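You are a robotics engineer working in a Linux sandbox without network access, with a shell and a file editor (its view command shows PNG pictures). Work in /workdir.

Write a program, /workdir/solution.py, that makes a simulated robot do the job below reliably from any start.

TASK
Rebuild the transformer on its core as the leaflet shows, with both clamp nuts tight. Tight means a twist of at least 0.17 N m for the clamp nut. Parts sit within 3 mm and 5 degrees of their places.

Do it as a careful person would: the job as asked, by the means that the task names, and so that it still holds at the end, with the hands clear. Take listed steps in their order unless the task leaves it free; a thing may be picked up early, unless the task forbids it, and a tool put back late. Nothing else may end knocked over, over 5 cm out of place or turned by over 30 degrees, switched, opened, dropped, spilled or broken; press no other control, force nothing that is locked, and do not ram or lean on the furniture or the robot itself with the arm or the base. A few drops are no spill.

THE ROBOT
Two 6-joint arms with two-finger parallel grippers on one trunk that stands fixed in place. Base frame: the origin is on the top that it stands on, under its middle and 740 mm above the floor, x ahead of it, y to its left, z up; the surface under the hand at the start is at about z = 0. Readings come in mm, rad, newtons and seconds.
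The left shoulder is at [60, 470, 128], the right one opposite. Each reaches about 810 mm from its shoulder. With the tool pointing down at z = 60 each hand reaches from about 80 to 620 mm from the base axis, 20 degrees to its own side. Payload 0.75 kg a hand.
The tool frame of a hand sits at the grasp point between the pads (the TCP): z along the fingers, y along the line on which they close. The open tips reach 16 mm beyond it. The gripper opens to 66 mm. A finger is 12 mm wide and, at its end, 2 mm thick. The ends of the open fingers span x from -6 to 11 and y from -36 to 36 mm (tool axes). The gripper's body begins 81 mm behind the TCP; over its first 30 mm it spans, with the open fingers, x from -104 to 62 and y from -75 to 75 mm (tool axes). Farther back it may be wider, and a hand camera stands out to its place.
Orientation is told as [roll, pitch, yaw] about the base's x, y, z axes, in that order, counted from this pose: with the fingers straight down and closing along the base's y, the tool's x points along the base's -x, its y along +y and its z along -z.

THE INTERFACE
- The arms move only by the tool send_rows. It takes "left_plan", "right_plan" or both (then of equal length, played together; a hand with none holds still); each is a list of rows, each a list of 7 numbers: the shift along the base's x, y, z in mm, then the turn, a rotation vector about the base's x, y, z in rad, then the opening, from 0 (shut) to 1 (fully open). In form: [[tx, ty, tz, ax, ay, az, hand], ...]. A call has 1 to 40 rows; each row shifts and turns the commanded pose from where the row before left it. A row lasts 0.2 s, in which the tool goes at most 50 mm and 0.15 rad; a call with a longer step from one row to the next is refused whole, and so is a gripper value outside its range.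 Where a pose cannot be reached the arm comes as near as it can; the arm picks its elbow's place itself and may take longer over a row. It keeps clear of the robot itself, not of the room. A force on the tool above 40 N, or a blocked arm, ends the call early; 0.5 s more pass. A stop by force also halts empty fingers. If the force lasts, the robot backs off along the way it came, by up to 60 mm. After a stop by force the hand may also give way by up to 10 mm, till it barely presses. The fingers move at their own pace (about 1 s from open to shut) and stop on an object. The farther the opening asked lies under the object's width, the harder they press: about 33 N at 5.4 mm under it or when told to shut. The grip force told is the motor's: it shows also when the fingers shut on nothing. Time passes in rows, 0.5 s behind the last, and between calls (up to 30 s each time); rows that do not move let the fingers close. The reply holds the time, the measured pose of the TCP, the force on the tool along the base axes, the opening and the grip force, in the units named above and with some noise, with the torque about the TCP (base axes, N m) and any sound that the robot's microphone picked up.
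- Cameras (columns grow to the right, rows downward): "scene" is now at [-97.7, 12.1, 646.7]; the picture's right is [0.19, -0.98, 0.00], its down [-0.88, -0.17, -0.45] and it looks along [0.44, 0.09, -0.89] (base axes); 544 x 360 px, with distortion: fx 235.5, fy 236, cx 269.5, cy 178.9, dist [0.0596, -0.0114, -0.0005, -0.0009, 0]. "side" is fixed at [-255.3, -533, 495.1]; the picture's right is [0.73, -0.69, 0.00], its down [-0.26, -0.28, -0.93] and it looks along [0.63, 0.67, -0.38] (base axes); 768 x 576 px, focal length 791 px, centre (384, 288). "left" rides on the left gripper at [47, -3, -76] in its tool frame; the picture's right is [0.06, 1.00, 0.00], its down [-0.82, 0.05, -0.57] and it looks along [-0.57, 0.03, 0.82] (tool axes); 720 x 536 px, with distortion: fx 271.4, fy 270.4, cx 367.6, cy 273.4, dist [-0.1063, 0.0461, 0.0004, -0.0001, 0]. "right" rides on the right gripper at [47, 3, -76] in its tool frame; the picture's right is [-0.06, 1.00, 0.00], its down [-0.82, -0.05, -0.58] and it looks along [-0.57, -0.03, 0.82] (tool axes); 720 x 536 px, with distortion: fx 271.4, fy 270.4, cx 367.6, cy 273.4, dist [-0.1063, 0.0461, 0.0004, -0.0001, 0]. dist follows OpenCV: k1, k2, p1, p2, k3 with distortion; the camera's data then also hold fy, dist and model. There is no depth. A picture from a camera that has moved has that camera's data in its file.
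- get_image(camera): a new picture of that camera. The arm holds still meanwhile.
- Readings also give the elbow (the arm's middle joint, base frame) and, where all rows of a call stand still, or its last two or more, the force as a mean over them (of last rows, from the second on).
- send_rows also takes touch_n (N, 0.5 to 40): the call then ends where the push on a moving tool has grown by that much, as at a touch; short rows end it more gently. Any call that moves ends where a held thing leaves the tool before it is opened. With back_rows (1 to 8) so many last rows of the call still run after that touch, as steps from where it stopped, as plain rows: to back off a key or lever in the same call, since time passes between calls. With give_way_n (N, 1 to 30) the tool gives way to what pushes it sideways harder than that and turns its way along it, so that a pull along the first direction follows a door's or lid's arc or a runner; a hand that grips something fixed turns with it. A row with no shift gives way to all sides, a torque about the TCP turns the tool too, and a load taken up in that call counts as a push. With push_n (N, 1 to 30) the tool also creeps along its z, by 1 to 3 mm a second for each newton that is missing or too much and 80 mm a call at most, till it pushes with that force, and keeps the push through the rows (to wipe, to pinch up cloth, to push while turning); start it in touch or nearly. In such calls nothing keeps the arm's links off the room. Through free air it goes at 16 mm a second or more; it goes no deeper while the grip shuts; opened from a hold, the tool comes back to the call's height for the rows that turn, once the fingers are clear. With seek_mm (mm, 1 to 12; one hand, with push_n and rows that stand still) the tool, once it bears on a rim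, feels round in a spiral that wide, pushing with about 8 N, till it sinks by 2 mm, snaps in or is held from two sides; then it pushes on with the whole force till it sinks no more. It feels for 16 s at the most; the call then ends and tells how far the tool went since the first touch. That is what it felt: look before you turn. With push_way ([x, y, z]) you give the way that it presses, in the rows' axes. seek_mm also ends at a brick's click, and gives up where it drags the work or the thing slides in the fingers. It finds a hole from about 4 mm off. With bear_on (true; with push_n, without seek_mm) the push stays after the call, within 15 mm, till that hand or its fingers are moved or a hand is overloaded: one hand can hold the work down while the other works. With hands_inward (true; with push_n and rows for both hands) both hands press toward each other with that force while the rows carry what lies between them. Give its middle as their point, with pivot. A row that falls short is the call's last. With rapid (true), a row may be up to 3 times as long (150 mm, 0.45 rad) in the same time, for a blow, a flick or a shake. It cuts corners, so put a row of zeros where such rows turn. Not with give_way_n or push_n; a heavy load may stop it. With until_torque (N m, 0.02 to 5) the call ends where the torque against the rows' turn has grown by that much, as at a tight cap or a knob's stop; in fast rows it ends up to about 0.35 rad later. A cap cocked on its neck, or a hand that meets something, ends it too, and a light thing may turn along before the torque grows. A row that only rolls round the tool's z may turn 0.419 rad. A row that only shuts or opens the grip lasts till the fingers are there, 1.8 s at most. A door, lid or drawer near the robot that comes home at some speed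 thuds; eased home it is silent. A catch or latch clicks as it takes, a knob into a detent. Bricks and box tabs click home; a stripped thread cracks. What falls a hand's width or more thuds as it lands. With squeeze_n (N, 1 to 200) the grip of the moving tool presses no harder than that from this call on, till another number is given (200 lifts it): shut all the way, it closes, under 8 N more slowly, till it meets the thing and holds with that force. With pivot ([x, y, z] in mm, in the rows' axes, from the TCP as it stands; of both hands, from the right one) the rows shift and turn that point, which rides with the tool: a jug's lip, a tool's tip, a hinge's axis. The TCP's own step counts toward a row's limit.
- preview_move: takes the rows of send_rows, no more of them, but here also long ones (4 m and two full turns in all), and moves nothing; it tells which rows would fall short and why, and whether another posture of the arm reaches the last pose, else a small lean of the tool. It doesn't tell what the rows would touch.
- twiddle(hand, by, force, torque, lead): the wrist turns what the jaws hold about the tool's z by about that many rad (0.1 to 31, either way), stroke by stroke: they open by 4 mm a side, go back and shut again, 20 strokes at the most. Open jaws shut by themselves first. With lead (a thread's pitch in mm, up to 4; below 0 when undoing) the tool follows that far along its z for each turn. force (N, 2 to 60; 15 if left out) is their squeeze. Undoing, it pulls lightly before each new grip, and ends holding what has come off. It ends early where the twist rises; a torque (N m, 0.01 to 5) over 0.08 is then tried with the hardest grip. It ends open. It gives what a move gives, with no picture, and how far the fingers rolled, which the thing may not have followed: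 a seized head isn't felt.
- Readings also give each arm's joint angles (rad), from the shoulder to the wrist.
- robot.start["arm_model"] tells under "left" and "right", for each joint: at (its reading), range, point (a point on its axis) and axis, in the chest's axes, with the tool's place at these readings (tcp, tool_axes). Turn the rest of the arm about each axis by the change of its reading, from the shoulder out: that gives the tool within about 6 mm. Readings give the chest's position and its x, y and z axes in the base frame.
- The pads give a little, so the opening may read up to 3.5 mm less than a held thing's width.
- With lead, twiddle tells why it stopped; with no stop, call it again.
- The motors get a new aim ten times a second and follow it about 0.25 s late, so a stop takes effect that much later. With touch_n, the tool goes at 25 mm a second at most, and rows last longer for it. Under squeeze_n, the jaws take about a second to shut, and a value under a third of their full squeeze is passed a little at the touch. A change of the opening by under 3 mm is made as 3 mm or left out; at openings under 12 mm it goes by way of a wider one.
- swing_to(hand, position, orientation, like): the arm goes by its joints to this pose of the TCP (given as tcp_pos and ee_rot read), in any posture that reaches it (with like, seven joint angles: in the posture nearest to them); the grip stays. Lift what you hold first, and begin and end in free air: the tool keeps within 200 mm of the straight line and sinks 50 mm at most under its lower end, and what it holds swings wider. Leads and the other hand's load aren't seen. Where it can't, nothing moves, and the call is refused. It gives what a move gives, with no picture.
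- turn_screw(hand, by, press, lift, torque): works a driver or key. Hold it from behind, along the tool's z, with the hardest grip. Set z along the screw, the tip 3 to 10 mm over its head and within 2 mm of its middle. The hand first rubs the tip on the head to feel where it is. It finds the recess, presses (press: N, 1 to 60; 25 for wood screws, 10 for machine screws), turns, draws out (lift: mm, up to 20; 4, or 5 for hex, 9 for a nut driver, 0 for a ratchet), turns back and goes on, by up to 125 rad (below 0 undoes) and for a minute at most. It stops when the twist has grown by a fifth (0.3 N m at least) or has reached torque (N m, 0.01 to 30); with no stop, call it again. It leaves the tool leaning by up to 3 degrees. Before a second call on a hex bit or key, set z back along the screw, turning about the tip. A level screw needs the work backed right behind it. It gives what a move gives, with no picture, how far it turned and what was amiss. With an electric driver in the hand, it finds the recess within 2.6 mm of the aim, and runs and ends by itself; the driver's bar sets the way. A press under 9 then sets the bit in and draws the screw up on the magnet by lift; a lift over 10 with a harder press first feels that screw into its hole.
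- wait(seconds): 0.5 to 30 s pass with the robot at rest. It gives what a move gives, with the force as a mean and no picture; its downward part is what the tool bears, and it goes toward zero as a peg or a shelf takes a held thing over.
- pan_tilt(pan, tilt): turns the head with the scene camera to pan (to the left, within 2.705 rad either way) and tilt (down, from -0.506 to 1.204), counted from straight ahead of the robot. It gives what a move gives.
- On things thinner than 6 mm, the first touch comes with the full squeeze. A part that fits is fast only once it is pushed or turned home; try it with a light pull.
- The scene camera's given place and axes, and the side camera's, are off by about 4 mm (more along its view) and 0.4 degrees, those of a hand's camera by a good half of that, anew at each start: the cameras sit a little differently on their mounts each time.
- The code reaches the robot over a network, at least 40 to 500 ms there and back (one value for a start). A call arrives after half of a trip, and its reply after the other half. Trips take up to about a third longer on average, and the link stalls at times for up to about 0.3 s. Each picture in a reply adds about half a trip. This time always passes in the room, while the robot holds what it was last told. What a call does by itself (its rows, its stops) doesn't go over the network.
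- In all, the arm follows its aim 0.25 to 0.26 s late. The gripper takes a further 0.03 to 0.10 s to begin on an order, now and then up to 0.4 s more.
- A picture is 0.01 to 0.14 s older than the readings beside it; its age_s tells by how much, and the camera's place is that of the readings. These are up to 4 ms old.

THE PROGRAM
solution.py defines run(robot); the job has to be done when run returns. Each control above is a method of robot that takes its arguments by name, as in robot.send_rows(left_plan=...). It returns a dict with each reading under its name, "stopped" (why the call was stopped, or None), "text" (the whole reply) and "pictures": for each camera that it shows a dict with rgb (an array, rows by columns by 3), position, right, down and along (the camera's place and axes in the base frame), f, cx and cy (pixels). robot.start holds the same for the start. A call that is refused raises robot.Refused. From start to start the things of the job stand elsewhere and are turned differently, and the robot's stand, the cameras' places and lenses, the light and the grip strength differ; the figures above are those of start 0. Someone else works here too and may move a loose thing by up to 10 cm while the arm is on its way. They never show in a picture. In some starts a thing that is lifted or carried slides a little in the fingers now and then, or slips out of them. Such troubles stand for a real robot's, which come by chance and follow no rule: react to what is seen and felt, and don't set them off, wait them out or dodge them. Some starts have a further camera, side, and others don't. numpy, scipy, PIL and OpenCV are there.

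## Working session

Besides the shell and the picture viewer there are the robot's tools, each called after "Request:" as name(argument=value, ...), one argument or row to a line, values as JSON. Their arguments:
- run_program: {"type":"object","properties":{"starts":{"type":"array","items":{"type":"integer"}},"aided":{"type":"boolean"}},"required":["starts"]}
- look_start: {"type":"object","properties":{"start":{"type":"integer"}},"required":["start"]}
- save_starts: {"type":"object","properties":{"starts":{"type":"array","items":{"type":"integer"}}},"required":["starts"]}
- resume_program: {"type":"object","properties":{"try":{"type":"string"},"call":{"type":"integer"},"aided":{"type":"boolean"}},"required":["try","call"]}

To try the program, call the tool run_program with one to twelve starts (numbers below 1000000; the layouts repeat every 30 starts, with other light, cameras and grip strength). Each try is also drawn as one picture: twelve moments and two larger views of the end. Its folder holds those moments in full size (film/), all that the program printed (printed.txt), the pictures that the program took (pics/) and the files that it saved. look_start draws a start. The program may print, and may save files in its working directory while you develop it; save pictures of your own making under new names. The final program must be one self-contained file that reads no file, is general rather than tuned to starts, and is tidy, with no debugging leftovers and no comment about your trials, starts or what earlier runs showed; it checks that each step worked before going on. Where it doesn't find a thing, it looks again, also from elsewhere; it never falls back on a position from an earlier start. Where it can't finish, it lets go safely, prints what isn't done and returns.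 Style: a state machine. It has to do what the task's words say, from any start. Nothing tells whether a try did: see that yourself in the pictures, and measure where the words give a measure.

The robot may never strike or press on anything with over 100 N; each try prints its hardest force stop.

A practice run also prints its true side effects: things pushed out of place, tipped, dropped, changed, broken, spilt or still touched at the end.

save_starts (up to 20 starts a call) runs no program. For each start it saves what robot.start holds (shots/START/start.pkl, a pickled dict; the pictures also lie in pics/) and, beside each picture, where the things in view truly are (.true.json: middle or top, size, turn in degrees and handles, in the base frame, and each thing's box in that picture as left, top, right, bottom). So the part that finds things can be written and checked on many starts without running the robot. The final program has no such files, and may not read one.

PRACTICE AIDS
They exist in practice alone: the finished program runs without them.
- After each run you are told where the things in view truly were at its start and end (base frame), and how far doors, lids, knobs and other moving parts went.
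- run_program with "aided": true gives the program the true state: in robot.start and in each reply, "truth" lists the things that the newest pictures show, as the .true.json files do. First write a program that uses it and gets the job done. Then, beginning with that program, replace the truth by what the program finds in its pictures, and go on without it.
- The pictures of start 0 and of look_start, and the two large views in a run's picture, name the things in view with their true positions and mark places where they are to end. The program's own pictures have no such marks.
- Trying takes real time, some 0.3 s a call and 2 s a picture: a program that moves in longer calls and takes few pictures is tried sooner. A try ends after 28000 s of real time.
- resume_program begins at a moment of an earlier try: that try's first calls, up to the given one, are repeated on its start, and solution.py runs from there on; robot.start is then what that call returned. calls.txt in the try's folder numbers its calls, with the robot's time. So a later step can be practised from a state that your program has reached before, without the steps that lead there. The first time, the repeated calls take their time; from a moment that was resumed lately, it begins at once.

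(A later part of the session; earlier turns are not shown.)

```bash
cd /workdir && cat src/f_world.py src/g_plan.py
```

```text
# ---------------------------------------------------------------- what is known of the table

PARTS = ("bare winding", "taped winding", "yoke", "clamp bar", "shunt", "shunt", "nut", "nut")
HEAD_ERRORS = (4, 4, 6, 0.4, 0.4, 0.4)
GOOD_FIT = {"core": 0.45, "bare winding": 0.4, "taped winding": 0.4, "yoke": 0.36, "clamp bar": 0.42,
            "shunt": 0.33, "nut": 0.3}


class Thing:
    """A thing lies on the table, or it rides on a carrier: a hand or the core."""

    def __init__(self, kind, belief):
        self.kind, self.shape, self.belief = kind, SHAPES[kind], belief
        self.index = belief.add(np.array([400, 0, 0]), np.ones(3))
        self.found = False
        self.doubts = 0                     # times in a row that it was not where it was looked for
        self.inspected = False              # seen from close by where it lies now
        self.carrier, self.riding = None, None
        self.seat = None
        self.twist = None                   # what a nut held when it was tightened

    @property
    def pose(self):
        if self.carrier is None:
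            return flat_pose(*self.belief.mean[self.index])
        return (self.carrier.tool if isinstance(self.carrier, Arm) else self.carrier.pose) @ self.riding

    def lay(self, place, sigmas, source, twists, ray=UP):
        """It lies at this place, as told by a camera or a hand whose errors move it by these twists."""
        shifts = twists[:, :3] + np.cross(twists[:, 3:], (*place[:2], 0))
        shifts -= np.outer(shifts[:, 2], ray / ray[2])
        self.belief.derive(self.index, place, sigmas, source, np.c_[shifts[:, :2], twists[:, 5]].T)
        self.found, self.inspected, self.carrier = True, False, None

    def stir(self, size=1.0):
        """It may have been pushed a little."""
        self.belief.loosen(self.index, size * np.array([0.6, 0.6, 0.01]))

    def lose(self):
        """It isn't where it was thought to be; that place is kept as the first one to search."""
        self.belief.reset(self.index, (*self.pose[:2, 3], yaw_of(self.pose)), np.ones(3))
        self.found, self.carrier, self.seat, self.twist = False, None, None, None
        self.doubts += 1


class World:
    """The arms and the things, kept up to date from the pictures."""

    def __init__(self, robot):
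        self.robot, self.belief = robot, Belief()
        self.arms = [Arm(robot, side, self.belief) for side in ("left", "right")]
        self.head = self.belief.add(np.zeros(6), np.ones(6))
        self.stand = stand_shape([arm.chain.shoulder for arm in self.arms])
        self.leaflet, self.core, *self.parts = (Thing(kind, self.belief) for kind in ("leaflet", "core", *PARTS))
        for arm in self.arms:
            view = View(robot.start["pictures"][arm.side])
            self.sight_fingers(arm, view)

    def bodies(self, without=()):
        things = (self.leaflet, self.core, *self.parts)
        placed = [thing for thing in things if thing.found and (thing.carrier is not self.core or self.core.found)]
        return [(thing.shape, thing.pose) for thing in placed if thing not in without]

    def obstacles(self, without=()):
        return np.vstack([self.stand.cloud, *(apply(T, shape.cloud) for shape, T in self.bodies(without))])

    def loose(self):
        return [thing for thing in (self.core, *self.parts) if thing.carrier is None]

    def missing(self):
        return [thing for thing in self.loose() if not thing.found]

    def load(self, arm):
        return next((part for part in self.parts if part.carrier is arm), None)

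    def survey_from_head(self):
        view = View(self.robot.get_image(camera="scene")["pictures"]["scene"])
        twists = freedoms(view.camera, HEAD_ERRORS)
        view.camera = screw(self.belief.mean[self.head] @ twists) @ view.camera
        T = find_leaflet(view)
        self.leaflet.lay((*T[:2, 3], yaw_of(T)), (4, 4, 0.02), self.head, twists, T[:3, 3] - view.camera[:3, 3])
        sought = [thing for thing in self.loose() if (thing is not self.core if thing.found else thing.doubts < 3)]
        self.survey(view, sought, self.head, twists, [], (0.6, 0.6, 0.6, 0.6))

    def survey_from_hand(self, arm, view):
        fingers = (finger_shape(arm.opening), arm.tool)
        self.survey(view, self.missing(), arm.index, arm.camera_twists, [fingers], (0.7, 0.7, 0.7, 0.85))

    def survey(self, view, sought, source, twists, hands, least_scores):
        """Look for things over the whole view; those still near their known places are left as they are."""
        bodies = [(self.stand, np.eye(4)), *hands, *self.bodies(sought)]
        places = Survey(view, bodies).find([thing.kind for thing in sought], least_scores)
        gap = lambda thing, place: norm(thing.pose[:2, 3] - place[1:3]) if thing.found else 500
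        pairs = [(thing, place) for thing in sought for place in places if place[0] == thing.kind]
        while pairs:
            thing, place = min(pairs, key=lambda pair: gap(*pair))
            pairs = [pair for pair in pairs if pair[0] is not thing and pair[1] is not place]
            if gap(thing, place) > 12:
                thing.lay(place[1:4], (3, 3, 0.08), source, twists, (*place[1:3], 0) - view.camera[:3, 3])

    def sight_fingers(self, arm, view):
        """The fingers in the hand's own picture tell how its camera is mounted."""
        view.camera = arm.camera
        index, twists = arm.index[6:], -arm.camera_twists[6:]
        free = self.belief.spread(index, twists, freedoms(view.camera, (0.3, 0.3, 0.3, 0.05, 0.05, 0.05)))
        fit = search(view, finger_edges(), arm.tool, free)
        if fit.score > 0.6:
            self.belief.update(index, twists, free, fit)

    def screens(self, arm, without):
        """The bodies that may hide a thing from a hand's camera."""
        near = [(shape, T) for shape, T in self.bodies(without) if norm(T[:2, 3] - arm.tool[:2, 3]) < 300]
        return [(finger_shape(arm.opening), arm.tool), *near]

    def sight(self, arm, view, thing, least=None):
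        """Fit a thing that stands on the table. Gives its pose as this arm has it here, or None."""
        T = thing.pose
        index = np.r_[arm.index, thing.index]
        twists = np.vstack([-arm.camera_twists, freedoms(pose(T[:3, 3]), (1, 1, 0, 0, 0, math.degrees(1)))])
        free = self.belief.spread(index, twists, freedoms(view.camera, PICTURE_NOISE))
        riders = [part for part in self.parts if part.carrier is thing]
        screens, attached = self.screens(arm, [thing, *riders]), [(part.shape, part.riding) for part in riders]
        fit = search(view, thing.shape, T, free, screens, attached)
        if "winding" in thing.kind and not thing.inspected:
            turned = search(view, thing.shape, T @ flat_pose(0, 0, math.pi / 2), free, screens)
            if turned.score > fit.score:
                fit = turned
                self.belief.mean[thing.index[2]] += math.pi / 2
        if fit.score < (least or GOOD_FIT[thing.kind]) or fit.count < 25:
            return None
        seen = inverse(view.camera) @ fit.pose
        self.belief.update(index, twists, free, fit)
        view.camera = arm.camera
        return view.camera @ seen

    def sight_core(self, arm, view):
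        """Like sight; a poor fit is tried again with room for a push."""
        seen = self.sight(arm, view, self.core, 0.6)
        if seen is None:
            self.core.stir(8)
            seen = self.sight(arm, view, self.core)
        return seen

    def sight_near(self, arm, view, part, T, sigmas, least=None):
        """Fit a part that is off the table near this pose. Gives its pose, or None."""
        fit = search(view, part.shape, T, freedoms(T, sigmas), self.screens(arm, [part]))
        return fit.pose if fit.score > (least or GOOD_FIT[part.kind]) and fit.count > 15 else None


# ---------------------------------------------------------------- planning

# A part's place on the core: x along the core, z of its underside, and the z at which it begins to go on.
Seat = namedtuple("Seat", "kind x z entry")
SEATS = (Seat("bare winding", 0, 22.7, 70.7), Seat("shunt", -24, 41.7, 70.7), Seat("shunt", 24, 41.7, 70.7),
         Seat("taped winding", 0, 50.7, 70.7), Seat("yoke", 0, 70.7, 70.7), Seat("clamp bar", 0, 86.7, STUD_TOP),
         Seat("nut", -STUD_X, 96.7, STUD_TOP), Seat("nut", STUD_X, 96.7, STUD_TOP))

# Where the fingers can take each kind: x, y, height of their tips, yaw, width, cost.
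# A part is fitted with a hold that costs nothing; the others only serve to bring it nearer.
QUARTER = math.pi / 2
WINDING_HOLDS = [(0, 0, 6, 0, 58, 0), (0, 23, 6, 0, 12, 1), (0, -23, 6, 0, 12, 1),
                 (24, 0, 6, QUARTER, 14, 1), (-24, 0, 6, QUARTER, 14, 1)]
HOLDS = {
    "core": [(0, 0, 28, 0, 32, 0)],
    "bare winding": WINDING_HOLDS,
    "taped winding": WINDING_HOLDS,
    "yoke": [(0, 0, 4, 0, 32, 0), (14, 0, 4, 0, 32, 2), (-14, 0, 4, 0, 32, 2)],
    "clamp bar": [(0, 0, 2.5, 0, 24, 0), (18, 0, 2.5, 0, 24, 2), (-18, 0, 2.5, 0, 24, 2)],
    "shunt": [(0, 0, 2.5, 0, 40, 0), (0, 0, 2.5, QUARTER, 14, 0.1)],
    "nut": [(0, 0, 3, yaw, 23.6, 0) for yaw in np.arange(6) * math.pi / 6],
}
PAD = np.array([0, 0, 13.0])                # the middle of the pads in the tool's frame
TIP = 17.7
GRIP_POINT = np.array([0.8, 0, TIP])        # between the fingertips, near the axis that the wrist rolls about
EASY_RADIUS, WORST_RADIUS = 528, 545        # from a shoulder to where a part is fitted
RELAY_COST = 2.5

Grasp = namedtuple("Grasp", "pose width opening cost fitting")
# One trip of a part: to its seat (target in the core's frame), or, with no seat, to a target on the table.
Trip = namedtuple("Trip", "cost arm thing grasp target seat")


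@lru_cache(maxsize=None)
def grasps(kind):
    """Tool poses in a thing's frame, upright and leaned about the line on which the fingers close."""
    found = []
    for x, y, tip, yaw, width, cost in HOLDS[kind]:
        for half in (0, math.pi):
            for lean in (0, 12, -12, 24, -24, 36, -36, 46, -46):
                contact = tool_pose((x, y, tip + TIP - PAD[2] + abs(lean) / 15), yaw + half)
                G = contact @ pose(axes=rotation((0, rad(lean), 0))) @ pose(-PAD)
                opening = min(66, round(width) + (14 if width < 20 else 18))
                found.append(Grasp(G, width, opening, cost + (lean / 22) ** 2, cost == 0 and lean == 0))
    return sorted(found, key=lambda grasp: grasp.cost)


def fitting_grasps(kind):
    return [grasp for grasp in grasps(kind) if grasp.fitting]


def effort(arm, T, opening, cloud, rise=12, margin=10):
    """What it costs to work at a tool pose, coming from above; infinite if the hand can't get there."""
    strain = arm.strain(shifted(T, rise * UP))
    if strain == math.inf:
        return strain
    gap = min(hand_shape(opening).clearance(arm.within_reach(shifted(T, z * UP)), cloud) for z in (0, 35, 70, 110))
    return math.inf if gap < 1.5 else strain + 4 * max(0, 1 - gap / margin) ** 2


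def cheapest(options):
    """The option whose first entry is lowest, or None if there is no finite one."""
    return min((option for option in options if option[0] < math.inf), key=lambda option: option[0], default=None)


class Planner:
    """Chooses arms, grasps and the places where one arm leaves a part for the other."""

    def __init__(self, world):
        self.world = world

    def takes(self, thing, T, cloud, arms=None, choice=None):
        """(cost, arm, grasp) for each way to take a thing that lies at this pose, cheapest first."""
        ways = []
        for arm in arms or self.world.arms:
            for grasp in choice or grasps(thing.kind):
                if sum(cost < grasp.cost for cost, way, _ in ways if way is arm) >= 4:
                    break
                ways.append((grasp.cost + effort(arm, T @ grasp.pose, grasp.opening, cloud), arm, grasp))
        return sorted((way for way in ways if way[0] < math.inf), key=lambda way: way[0])

    def fitting(self, arm, G, opening, seat, cloud):
        """(cost, pose on the core) for the best way round to seat a part that is held with the tool at G."""
        yaws = np.arange(8) * math.pi / 4 if seat.kind == "nut" else (0, math.pi)
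        targets = [flat_pose(seat.x, 0, yaw, seat.z) for yaw in yaws]
        return cheapest((3 * effort(arm, self.world.core.pose @ target @ G, opening, cloud,
                                    seat.entry - seat.z + 10, 3), target) for target in targets)

    def next_trip(self, seat):
        """The trip that brings a part straight to this seat, or else nearer to the arm that can seat it."""
        world, trips = self.world, []
        parts = [part for part in world.parts if part.kind == seat.kind and part.found and not part.seat]
        parts = [part for part in parts if part.carrier] or parts
        upright = fitting_grasps(seat.kind)
        cloud = world.obstacles()
        fits = [(self.fitting(arm, upright[0].pose, upright[0].opening, seat, cloud), arm) for arm in world.arms]
        fits = {arm: fit[0] for fit, arm in fits if fit}
        for part in parts if fits else ():
            for cost, arm, grasp in self.takes(part, part.pose, world.obstacles([part]), list(fits), upright):
                trips.append(Trip(cost + fits[arm], arm, part, grasp, None, seat))
        builder = min(fits, key=fits.get, default=None)
        if builder and all(trip.cost > RELAY_COST + fits[builder] for trip in trips):
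            relays = (self.relay(part, builder) for part in parts)
            trips += [trip._replace(cost=trip.cost + RELAY_COST + fits[builder]) for trip in relays if trip]
        return cheapest(trips)

    def nut_trip(self, nut):
        """The trip to a nut that is on its stud but not yet tight."""
        takes = self.takes(nut, nut.pose, self.world.obstacles([nut]), None, fitting_grasps("nut"))
        return cheapest(Trip(cost, arm, nut, grasp, flat_pose(nut.seat.x, 0, 0, nut.seat.z), nut.seat)
                        for cost, arm, grasp in takes)

    def relay(self, part, taker, reserved=(), takes=None):
        """A trip to a free place on the table where the taker can pick the part up for fitting."""
        cloud = np.vstack([self.world.obstacles([part]), *reserved])
        takes = takes or self.takes(part, part.pose, self.world.obstacles([part]))
        upright = fitting_grasps(part.kind)
        spots = GRID[::8, 8:-80:8].reshape(-1, 2)
        room = cKDTree(cloud[:, :2]).query(spots)[0] - abs(part.shape.corners()[:, 1]).max()
        far = lambda arm: np.maximum(norm(spots - arm.chain.shoulder[:2], axis=1) - 500, 0) / 40
        best = None
        for cost, arm, grasp in takes[:4]:
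            rank = far(arm) ** 2 + far(taker) ** 2 + (np.maximum(70 - room, 0) / 25) ** 2
            rank += norm(spots - part.pose[:2, 3], axis=1) / 1000 + 100 * (spots[:, 0] < 70)
            for k in np.argsort(rank)[:40]:
                if best and best.cost < cost + 0.3 * rank[k] + 0.3:
                    break
                for yaw in np.arange(12) * math.pi / 6:
                    T = flat_pose(*spots[k], yaw)
                    total = cost + 0.3 * rank[k] + effort(arm, T @ grasp.pose, grasp.opening, cloud, margin=20)
                    if total < math.inf and part.shape.clearance(T, cloud) > 14:
                        total += min(effort(taker, T @ g.pose, g.opening, cloud, margin=20) for g in upright[:4])
                        best = cheapest([Trip(total, arm, part, grasp, T, None), *([best] if best else [])])
        return best

    def radius(self, poses):
        """For poses of the core, how far the worst of its middle and its studs is from the nearer shoulder."""
        points = np.array([apply(T, [(x, 0, 0) for x in (-STUD_X, 0, STUD_X)])[:, :2] for T in poses])
        return np.min([norm(points - arm.chain.shoulder[:2], axis=2) for arm in self.world.arms], 0).max(1)

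    def core_trip(self):
        """The trip that slides a core which stands too far off within reach, or first clears its way."""
        world, core = self.world, self.world.core
        start = core.pose
        steps = np.stack(np.meshgrid(np.arange(-160, 21, 8), np.arange(-96, 97, 8), (0, 0.2, -0.2, 0.4, -0.4)), -1)
        steps = steps.reshape(-1, 3)
        moved = lambda step: stepped(start, np.array([*step[:2], 0, 0, 0, step[2]]))
        radius = self.radius([moved(step) for step in steps])
        rank = (norm(steps[:, :2], axis=1) / 45) ** 2 + 2 * abs(steps[:, 2])
        rank += (np.maximum(radius - EASY_RADIUS, 0) / 8) ** 2 + 100 * (radius > WORST_RADIUS - 8)
        cloud = world.obstacles([core])
        takes = self.takes(core, start, cloud)
        best = None
        for k in np.argsort(rank)[:150]:
            if best and best[0] < rank[k]:
                break
            stations = [moved(steps[k] * share) for share in (0.4, 0.7, 1.15)]
            swept = np.vstack([apply(T, core.shape.cloud) for T in stations])
            blocking = [part for part in world.parts if part.found and part.shape.clearance(part.pose, swept) < 8]
            if min(world.leaflet.shape.clearance(world.leaflet.pose, swept),
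                   world.stand.clearance(np.eye(4), swept)) < 8:
                continue
            for cost, arm, grasp in takes[:4]:
                cost += effort(arm, moved(steps[k]) @ grasp.pose, grasp.opening, cloud) + rank[k] + 4 * len(blocking)
                trip = Trip(cost, arm, core, grasp, moved(steps[k]), None)
                best = cheapest([(cost, trip, blocking, swept), *([best] if best else [])])
        if best is None:
            return None
        _, trip, blocking, swept = best
        return self.relay(blocking[0], trip.arm, [swept]) if blocking else trip
```

```bash
cd /workdir && cat src/h_job.py
```

```text
# ---------------------------------------------------------------- the job

class State(Enum):
    SURVEY = auto()
    SEARCH = auto()
    PLAN = auto()
    CALIBRATE = auto()
    TAKE = auto()
    SLIDE = auto()
    SET_DOWN = auto()
    CARRY = auto()
    ALIGN = auto()
    INSERT = auto()
    RUN_NUT = auto()
    TIGHTEN = auto()
    CHECK = auto()
    RECOVER = auto()
    FINISH = auto()
    END = auto()


HELD_ERRORS = np.array([2, 0.8, 2, 1, 3, 1])
SEATED_ERRORS = np.array([1.5, 1.5, 1.2, 1, 1, 1.5])
ON_STUD_ERRORS = np.array([0.5, 0.5, 3, 0, 0, 0])
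SEARCH_PLACES = [(420, 100), (420, -100), (450, 280), (450, -280), (200, 130), (200, -130), (600, 100), (600, -100),
                 (280, 400), (280, -400)]
ENTRY_OFFSETS = [(0, 0), (0, 0), (1, 0), (-1, 0), (0, 1), (0, -1), (0, 0)]
MOST_TROUBLES = 25
ROLL_LIMIT, STROKE, PITCH = 2.8, 0.25, 1.0
TIGHT_TWIST, FIRM_TWIST, AMPLE_TWIST = 0.17, 0.185, 0.24
WRIST_FRICTION = 0.015


def top_of(thing):
    return LEG_TOP if thing.kind == "core" else HEIGHTS[thing.kind]


class Job:
    """The state machine: each state is a method that gives the next state."""

    def __init__(self, robot):
        self.world = World(robot)
        self.planner = Planner(self.world)
        self.state = State.SURVEY
        self.trip = None
        self.core_seen = None               # the core's pose as the working arm last had it
        self.nut_height = None
        self.troubles = 0
        self.misses = 0                     # times that the part in hand has not gone on
        self.searched = 0                   # places looked at for what is missing

    def run(self):
        while self.state is not State.END:
            self.advance()
        self.report()

    def advance(self):
        try:
            self.state = getattr(self, self.state.name.lower())()
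        except Trouble as trouble:
            print(f"{self.state.name}: {trouble}")
            self.troubles += 1
            self.state = State.RECOVER if self.troubles < MOST_TROUBLES + 5 else State.END

    def open_seats(self):
        return [seat for seat in SEATS if all(part.seat != seat for part in self.world.parts)]

    def nuts_on(self):
        return [part for part in self.world.parts if part.kind == "nut" and part.seat]

    # ------------------------------------------------------------ ways through the air

    def travel(self, arm, goal):
        """Up, across and down to a pose, by the lowest way that keeps clear of everything."""
        load = self.world.load(arm)
        cloud, hand = self.world.obstacles([load]), hand_shape(round(max(arm.opening, 66 * arm.grip)))

        def gap(T):
            if not load:
                return hand.clearance(T, cloud)
            held = T @ load.riding
            return min(hand.clearance(T, cloud), load.shape.clearance(held, cloud),
                       apply(held, load.shape.corners())[:, 2].min())

        here, routes = arm.tool, []
        levels = ((65, 0), (110, 0), (165, 0), (205, 0), (205, 0.25), (240, 0.25))
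        for z, inward in levels[2 if self.world.missing() else 0:]:
            up, over = (arm.within_reach(at_height(T, max(z, T[2, 3]))) for T in (here, goal))
            drawn = [shifted(T, inward * (arm.chain.shoulder - T[:3, 3]) * (1, 1, 0)) for T in (up, over)]
            corners = [up, *drawn, over] if inward else [up, over]
            routes.append((-min(gap(T) for a, b in zip(corners, corners[1:]) for T in arm.line(a, b, 20)), corners))
            if routes[-1][0] < -20:
                break
        corners = cheapest(routes)[1]
        corners = [T for T, end in zip(corners, [here, *[None] * (len(corners) - 2), goal])
                   if end is None or abs(T[2, 3] - end[2, 3]) > 3]
        arm.move(*corners, goal)

    def make_room(self, arm):
        """Park all arms but this one."""
        for other in self.world.arms:
            goal = tool_pose((280, 0.96 * other.chain.shoulder[1], 230), 0)
            if other is not arm and norm(other.tool[:3, 3] - goal[:3, 3]) > 40:
                self.travel(other, goal)

    def look_from(self, arm, point, back, z, turn=0.0):
        """Take the hand to where it sees a point on the table from so far back."""
        way = point[:2] - arm.chain.shoulder[:2]
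        radius = np.clip(norm(way) - back, 220, 525)
        place = arm.chain.shoulder[:2] + unit(way) * radius
        arm.grip = 1.0
        self.make_room(arm)
        self.travel(arm, tool_pose((*place, z), math.atan2(way[1], way[0]) + turn))
        return arm.view()

    # ------------------------------------------------------------ finding and planning

    def survey(self):
        self.make_room(None)
        self.world.survey_from_head()
        return State.PLAN

    def search(self):
        """Look for what is missing with a hand's camera: where it was last, on the core, then all over the table."""
        world = self.world
        places = [world.missing()[0].pose[:2, 3], world.core.pose[:2, 3], *np.array(SEARCH_PLACES)]
        if self.searched >= len(places):
            return State.FINISH
        place = places[self.searched]
        arm = min(world.arms, key=lambda arm: norm(place - arm.chain.shoulder[:2]))
        view = self.look_from(arm, place, 70, 200)
        if self.searched == 1 and world.core.found:
            self.search_seat(arm, view)
        world.survey_from_hand(arm, view)
        self.searched += 1
        return State.PLAN

    def search_seat(self, arm, view):
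        """A missing part may have dropped into the seat that it was meant for."""
        seat = self.open_seats()[0]
        part = next((thing for thing in self.world.missing() if thing.kind == seat.kind), None)
        if part:
            self.locate(arm, self.world.core, view=view)
            errors = (3, 3, (seat.entry - seat.z) / 4 + 2, 4, 4, 0 if part.kind == "nut" else 5)
            seen = self.world.sight_near(arm, view, part, self.core_seen @ flat_pose(seat.x, 0, 0, seat.z), errors, 0.5)
            if seen is not None:
                part.found, part.carrier, part.riding = True, self.world.core, inverse(self.core_seen) @ seen
                self.judge(part, seat)

    def plan(self):
        world, planner, seats = self.world, self.planner, self.open_seats()
        missing = [thing.kind for thing in world.missing()]
        slack = [nut for nut in self.nuts_on() if (self.is_high(nut) if seats else nut.twist is None)]
        self.misses, self.searched = 0, self.searched if missing else 0
        if self.trip and world.load(self.trip.arm):
            _, arm, part, grasp, _, _ = self.trip
            self.trip = planner.relay(part, arm, takes=[(0, arm, grasp)]) or self.trip._replace(seat=None, target=None)
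            return State.SET_DOWN if self.trip.target is not None else State.FINISH
        if self.troubles >= MOST_TROUBLES or not (seats or slack):
            return State.FINISH
        if missing and (self.searched < 6 or "core" in missing or seats[0].kind in missing):
            return State.SEARCH
        if not all(arm.calibrated for arm in world.arms):
            return State.CALIBRATE
        too_far = planner.radius([world.core.pose])[0] > WORST_RADIUS
        self.trip = planner.core_trip() if too_far else None
        self.trip = self.trip or (planner.nut_trip(slack[0]) if slack else planner.next_trip(seats[0]))
        return State.TAKE if self.trip else State.FINISH

    def calibrate(self):
        """Look at a large thing with the wrist turned this way and that, to learn an arm's errors."""
        world = self.world
        arm = [arm for arm in world.arms if not arm.calibrated][-1]
        marks = [thing for thing in world.loose() if thing.found and thing.kind not in ("shunt", "nut")]
        marks.sort(key=lambda t: max(norm((t.pose[:3, 3] - arm.chain.shoulder)[:2]), 500) - 170 * (t is world.core))
        good = 0
        for back, z, turn in ((50, 180, 0), (30, 165, 1.5), (30, 165, -1.5), (130, 165, 0)):
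            view = self.look_from(arm, marks[0].pose[:3, 3], back, z, turn)
            near = [mark for mark in marks if norm(mark.pose[:2, 3] - arm.tool[:2, 3]) < 200][:2]
            good += any([world.sight(arm, view, mark) is not None for mark in near])
        if good < 3:
            marks[0].lose()
            raise Trouble(f"the {marks[0].kind} isn't where it was")
        arm.calibrated = True
        return State.PLAN

    # ------------------------------------------------------------ taking and bringing nearer

    def locate(self, arm, thing, errors=SEATED_ERRORS, view=None):
        """A close look at a thing that rests on the table or on the core."""
        world, view = self.world, view or arm.view()
        if thing is world.core:
            seen = self.core_seen = world.sight_core(arm, view)
        elif thing.carrier:
            expected = self.locate(arm, world.core, view=view) @ thing.riding
            seen = world.sight_near(arm, view, thing, expected, errors)
            if seen is not None:
                thing.riding = inverse(self.core_seen) @ seen
        else:
            seen = world.sight(arm, view, thing)
        if seen is None:
            thing.lose()
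            raise Trouble(f"the {thing.kind} isn't where it was")
        thing.doubts = 0
        return seen

    def take(self):
        _, arm, thing, grasp, _, seat = self.trip
        self.make_room(arm)
        planned = thing.pose
        above = top_of(thing) - apply(grasp.pose, (0, 0, TIP))[2]
        over = lambda T, z: shifted(T @ grasp.pose, z * UP)
        arm.grip = grasp.opening / 66
        self.travel(arm, over(planned, above + 50))
        first = self.locate(arm, thing)
        change = difference(first, planned)
        was_inspected, thing.inspected = thing.inspected, True
        if not was_inspected and (norm(change[:2]) > 6 or abs(change[5]) > 0.2):
            return State.PLAN
        arm.move(over(first, above + 10))
        seen = self.locate(arm, thing)
        if norm(difference(seen, first)[:2]) > 3.5:
            thing.stir(10)
            raise Trouble(f"the {thing.kind} has moved")
        for _ in range(3):
            arm.move(over(seen, above + 4))
            if norm(apply(arm.tool, PAD)[:2] - apply(over(seen, 0), PAD)[:2]) < 2:
                break
        arm.move(over(seen, 3))
        arm.nudge(over(seen, 0), PAD, 0.6 if seat else 1.2)
        thing.stir()
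        arm.close(grasp.width)
        if thing is self.world.core:
            return State.SLIDE
        thing.carrier, thing.riding = arm, inverse(grasp.pose)
        if thing.seat:
            return State.RUN_NUT
        return State.CARRY if seat else State.SET_DOWN

    def leave(self, arm, thing, T):
        """Let go of a thing that stands on the table at about this pose."""
        arm.relax()
        thing.lay((*T[:2, 3], yaw_of(T)), (2.5, 2.5, 0.05), arm.index[:6], arm.camera_twists[:6])
        thing.inspected = True
        arm.open(self.trip.grasp.opening)
        arm.move(shifted(arm.tool, (top_of(thing) + 15) * UP))

    def slide(self):
        """Drag the core by its middle leg; it is too heavy to be lifted."""
        _, arm, core, grasp, target, _ = self.trip
        goal = at_height(target @ grasp.pose, arm.tool[2, 3])
        core.found = False
        for _ in range(10):
            error = difference(goal, arm.tool)
            if norm(error[:2]) < 5 and abs(error[5]) < 0.07:
                break
            arm.move(goal, pace=8)
        self.leave(arm, core, arm.tool @ inverse(grasp.pose))
        self.locate(arm, core)
        return State.PLAN

    def set_down(self):
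        _, arm, part, _, target, _ = self.trip
        over = lambda z: shifted(target, z * UP) @ inverse(part.riding)
        self.travel(arm, over(30))
        self.look_in_hand(arm, arm.view())
        arm.move(over(12))
        arm.move(over(2))
        arm.sink(lambda: part.pose[2, 3] + 1.5)
        if part.pose[2, 3] > 5 and self.look_in_hand(arm, arm.view()) and part.pose[2, 3] > 5:
            raise Trouble(f"the {part.kind} doesn't get down to the table")
        self.leave(arm, part, part.pose)
        return State.PLAN

    # ------------------------------------------------------------ fitting

    def look_in_hand(self, arm, view):
        """See how the part sits in the fingers; if it isn't seen at once, it may have slid."""
        part = self.world.load(arm)
        errors = HELD_ERRORS * (1, 1, 1, 1, 1, part.kind != "nut")
        seen = self.world.sight_near(arm, view, part, part.pose, errors, 0.5)
        if seen is None:
            seen = self.world.sight_near(arm, view, part, part.pose, errors * (3, 1, 3, 1, 3, 1))
        if seen is not None:
            part.riding = inverse(arm.tool) @ seen
        return seen is not None

    def look_at_work(self, arm):
        """The core and the part in the hand, from one picture."""
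        view = arm.view()
        self.locate(arm, self.world.core, view=view)
        return self.look_in_hand(arm, view)

    def on_core(self, part):
        return inverse(self.core_seen) @ part.pose

    def over_seat(self, z):
        """The tool's pose that holds the part in line with its seat, with its underside at this height."""
        return self.core_seen @ at_height(self.trip.target, z) @ inverse(self.trip.thing.riding)

    def carry(self):
        _, arm, part, grasp, _, seat = self.trip
        fitting = self.planner.fitting(arm, inverse(part.riding), grasp.opening, seat, self.world.obstacles([part]))
        if not fitting:
            raise Trouble(f"the {part.kind} can't be brought over its seat")
        self.trip = self.trip._replace(target=fitting[1])
        self.core_seen = self.world.core.pose
        self.travel(arm, self.over_seat(max(seat.entry + 26, STUD_TOP + 14)))
        self.look_at_work(arm)
        arm.move(self.over_seat(seat.entry + 14))
        return State.ALIGN

    def centre(self, tolerance, offset=(0, 0)):
        """Bring the part in line with its seat, at whatever height it is."""
        _, arm, part, _, _, _ = self.trip
        goal = shifted(self.over_seat(self.on_core(part)[2, 3]), self.core_seen[:3, :2] @ offset)
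        arm.nudge(goal, part.riding[:3, 3], tolerance, math.inf, 8)

    def align(self):
        _, arm, part, _, _, seat = self.trip
        self.look_at_work(arm)
        arm.move(self.over_seat(seat.entry + 7))
        arm.nudge(self.over_seat(seat.entry + 4), part.riding[:3, 3], 0.6)
        self.look_at_work(arm)
        return State.INSERT

    def insert(self):
        _, arm, part, _, _, seat = self.trip
        height = lambda: self.on_core(part)[2, 3]
        self.world.core.stir()
        arm.sink(lambda: height() - max(seat.entry - 3.5, seat.z + 0.3),
                 lambda: height() > seat.entry + 0.8 and self.centre(0.4, ENTRY_OFFSETS[self.misses]))
        if part.kind == "nut":
            self.look_at_work(arm)
            if self.judge(part, seat):
                return State.RUN_NUT
        if part.kind == "nut" or height() > max(seat.entry - 2.5, seat.z + 2):
            self.misses += 1
            if self.misses == len(ENTRY_OFFSETS):
                raise Trouble(f"the {part.kind} doesn't go on")
            print(f"the {part.kind} rests on the rim")
            arm.relax()
            arm.move(shifted(arm.tool, (seat.entry + 9 - height()) * UP))
            return State.ALIGN
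        for _ in range(10):
            if height() < seat.z + 2:
                break
            arm.move(self.over_seat(max(height() - 10, seat.z)))
        arm.sink(lambda: height() - seat.z - 0.3)
        if height() > seat.z + 3:
            self.look_at_work(arm)
        if height() > seat.z + 3:
            raise Trouble(f"the {part.kind} sticks {height() - seat.z:.0f} mm over its seat")
        arm.relax()
        if part.kind in ("shunt", "yoke"):
            self.centre(0.6)
        return self.let_go(self.trip.target)

    def let_go(self, riding):
        _, arm, part, grasp, _, _ = self.trip
        part.carrier, part.riding = self.world.core, riding
        self.world.core.stir()
        arm.open(grasp.opening)
        arm.move(at_height(arm.tool, riding[2, 3] + TIP + 45))
        return State.CHECK

    def judge(self, part, seat):
        """Count a part as seated if it lies well within what is allowed; a nut has only to be on its stud."""
        T = part.riding if part.carrier is self.world.core else self.on_core(part)
        offset, height, turn = norm(T[:2, 3] - (seat.x, 0)), T[2, 3] - seat.z, wrap(yaw_of(T), math.pi)
        if part.kind == "nut":
            seated = offset < 1.5 and T[2, 3] < STUD_TOP - 1.2
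        else:
            seated = offset < 2.1 and abs(height) < 2.4 and math.hypot(turn, lean_of(T)) < rad(4)
        part.seat = seat if seated else None
        if seated and part.carrier is self.world.core:
            part.riding = flat_pose(*T[:2, 3], yaw_of(T), T[2, 3] if part.kind == "nut" else seat.z)
        return seated

    def check(self):
        """See that the part lies in its seat; one that doesn't will be taken up again."""
        _, arm, part, _, _, seat = self.trip
        self.locate(arm, part, ON_STUD_ERRORS if part.seat else SEATED_ERRORS)
        if not self.judge(part, seat):
            raise Trouble(f"the {part.kind} doesn't lie in its seat")
        return State.PLAN

    # ------------------------------------------------------------ the nuts

    def is_high(self, nut):
        return nut.riding[2, 3] > nut.seat.z + 1.5

    def on_stud(self):
        return pose((self.trip.seat.x, 0, self.nut_height))

    def regrip(self, arm, nut, roll_back=True):
        """Let go of the nut, roll the wrist back and take the nut again by its middle."""
        around = lambda T: shifted(arm.tool, T[:3, 3] + 3.3 * UP - apply(arm.tool, GRIP_POINT))
        arm.relax()
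        nut.carrier, nut.riding = self.world.core, self.on_stud()
        self.world.core.stir(0.5)
        arm.open(40)
        if roll_back:
            if not arm.nudge(around(self.core_seen @ nut.riding), GRIP_POINT, 2.5, 2):
                raise Trouble("the fingers aren't clear of the nut")
            arm.roll(-ROLL_LIMIT - arm.rolled)
        seen = self.locate(arm, nut, ON_STUD_ERRORS)
        self.nut_height += 0.7 * (nut.riding[2, 3] - self.nut_height)
        arm.nudge(around(seen), GRIP_POINT, 0.5, 1)
        arm.close(self.trip.grasp.width)
        nut.carrier, nut.riding = arm, inverse(arm.tool) @ seen

    def run_nut(self):
        """Turn the nut down stroke by stroke. The first one stops just short of the bar, which it would tilt."""
        _, arm, nut, _, _, seat = self.trip
        alone = bool(self.open_seats())
        self.nut_height = self.on_core(nut)[2, 3]
        for _ in range(16):
            left = (self.nut_height - seat.z - 0.2) * 2 * math.pi / PITCH
            room, start = ROLL_LIMIT - arm.rolled, arm.rolled
            stopped = min(room, left) > 0.1 and arm.roll(min(room, left), until_torque=0.1)
            self.nut_height -= (arm.rolled - start) * PITCH / (2 * math.pi)
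            if left < room or stopped and self.nut_height < seat.z + 1.5:
                arm.relax()
                return self.let_go(self.on_stud()) if alone else State.TIGHTEN
            self.regrip(arm, nut)
        raise Trouble("the nut doesn't run down")

    def tighten(self):
        """Many short strokes: on a tight nut the pads begin to slip, and the hand then wanders off its middle."""
        _, arm, nut, _, _, seat = self.trip
        twists = []
        self.regrip(arm, nut)
        for _ in range(80):
            arm.roll(STROKE, pace=0.13, rest=4)
            twists.append(arm.twist - WRIST_FRICTION)
            held, hard = sum(sorted(twists)[-3:]) / 3, sum(twist > 0.1 for twist in twists)
            if held > AMPLE_TWIST or hard >= (16 if held > FIRM_TWIST else 40):
                break
            wandered = apply(inverse(arm.tool), (self.core_seen @ self.on_stud())[:3, 3])[0] - GRIP_POINT[0]
            spent = arm.rolled > ROLL_LIMIT - STROKE
            if spent or abs(wandered) > 1.8:
                self.regrip(arm, nut, spent)
        if hard < 3:
            raise Trouble("the nut doesn't get tight")
        nut.twist = held
        arm.relax()
        return self.let_go(self.on_stud())

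    # ------------------------------------------------------------ troubles and the end

    def recover(self):
        """Take the hands straight up. A part that is still held goes along, but for a nut on its stud."""
        for arm in self.world.arms:
            part = self.world.load(arm)
            if part and part.seat:
                part.carrier, part.riding = self.world.core, self.on_stud()
            elif part and not arm.width:
                part.lose()
            if arm.tool[2, 3] < 170:
                arm.relax()
                if not self.world.load(arm):
                    arm.open(min(66, max(arm.opening + 6, self.trip.grasp.opening if self.trip else 0)))
                arm.move(at_height(arm.tool, 190))
        self.world.core.stir()
        return State.SURVEY

    def finish(self):
        """Lower whatever is still held till it rests, let go, and take the hands clear."""
        for arm in self.world.arms:
            part = self.world.load(arm)
            if part:
                arm.sink(lambda: part.pose[2, 3] + 1.5)
                self.leave(arm, part, part.pose)
        self.make_room(None)
        return State.END

    def report(self):
        undone = [f"the {seat.kind} isn't fitted" for seat in self.open_seats()]
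        for nut in self.nuts_on():
            if nut.twist is None:
                undone.append("a nut isn't tightened")
            elif nut.twist < TIGHT_TWIST:
                undone.append(f"a nut was felt to hold only {nut.twist:.2f} N m")
        twists = " and ".join(f"{nut.twist or 0:.2f}" for nut in self.nuts_on())
        print("Not done: " + "; ".join(undone) if undone else f"Done; the nuts hold {twists} N m.")


def run(robot):
    Job(robot).run()
```

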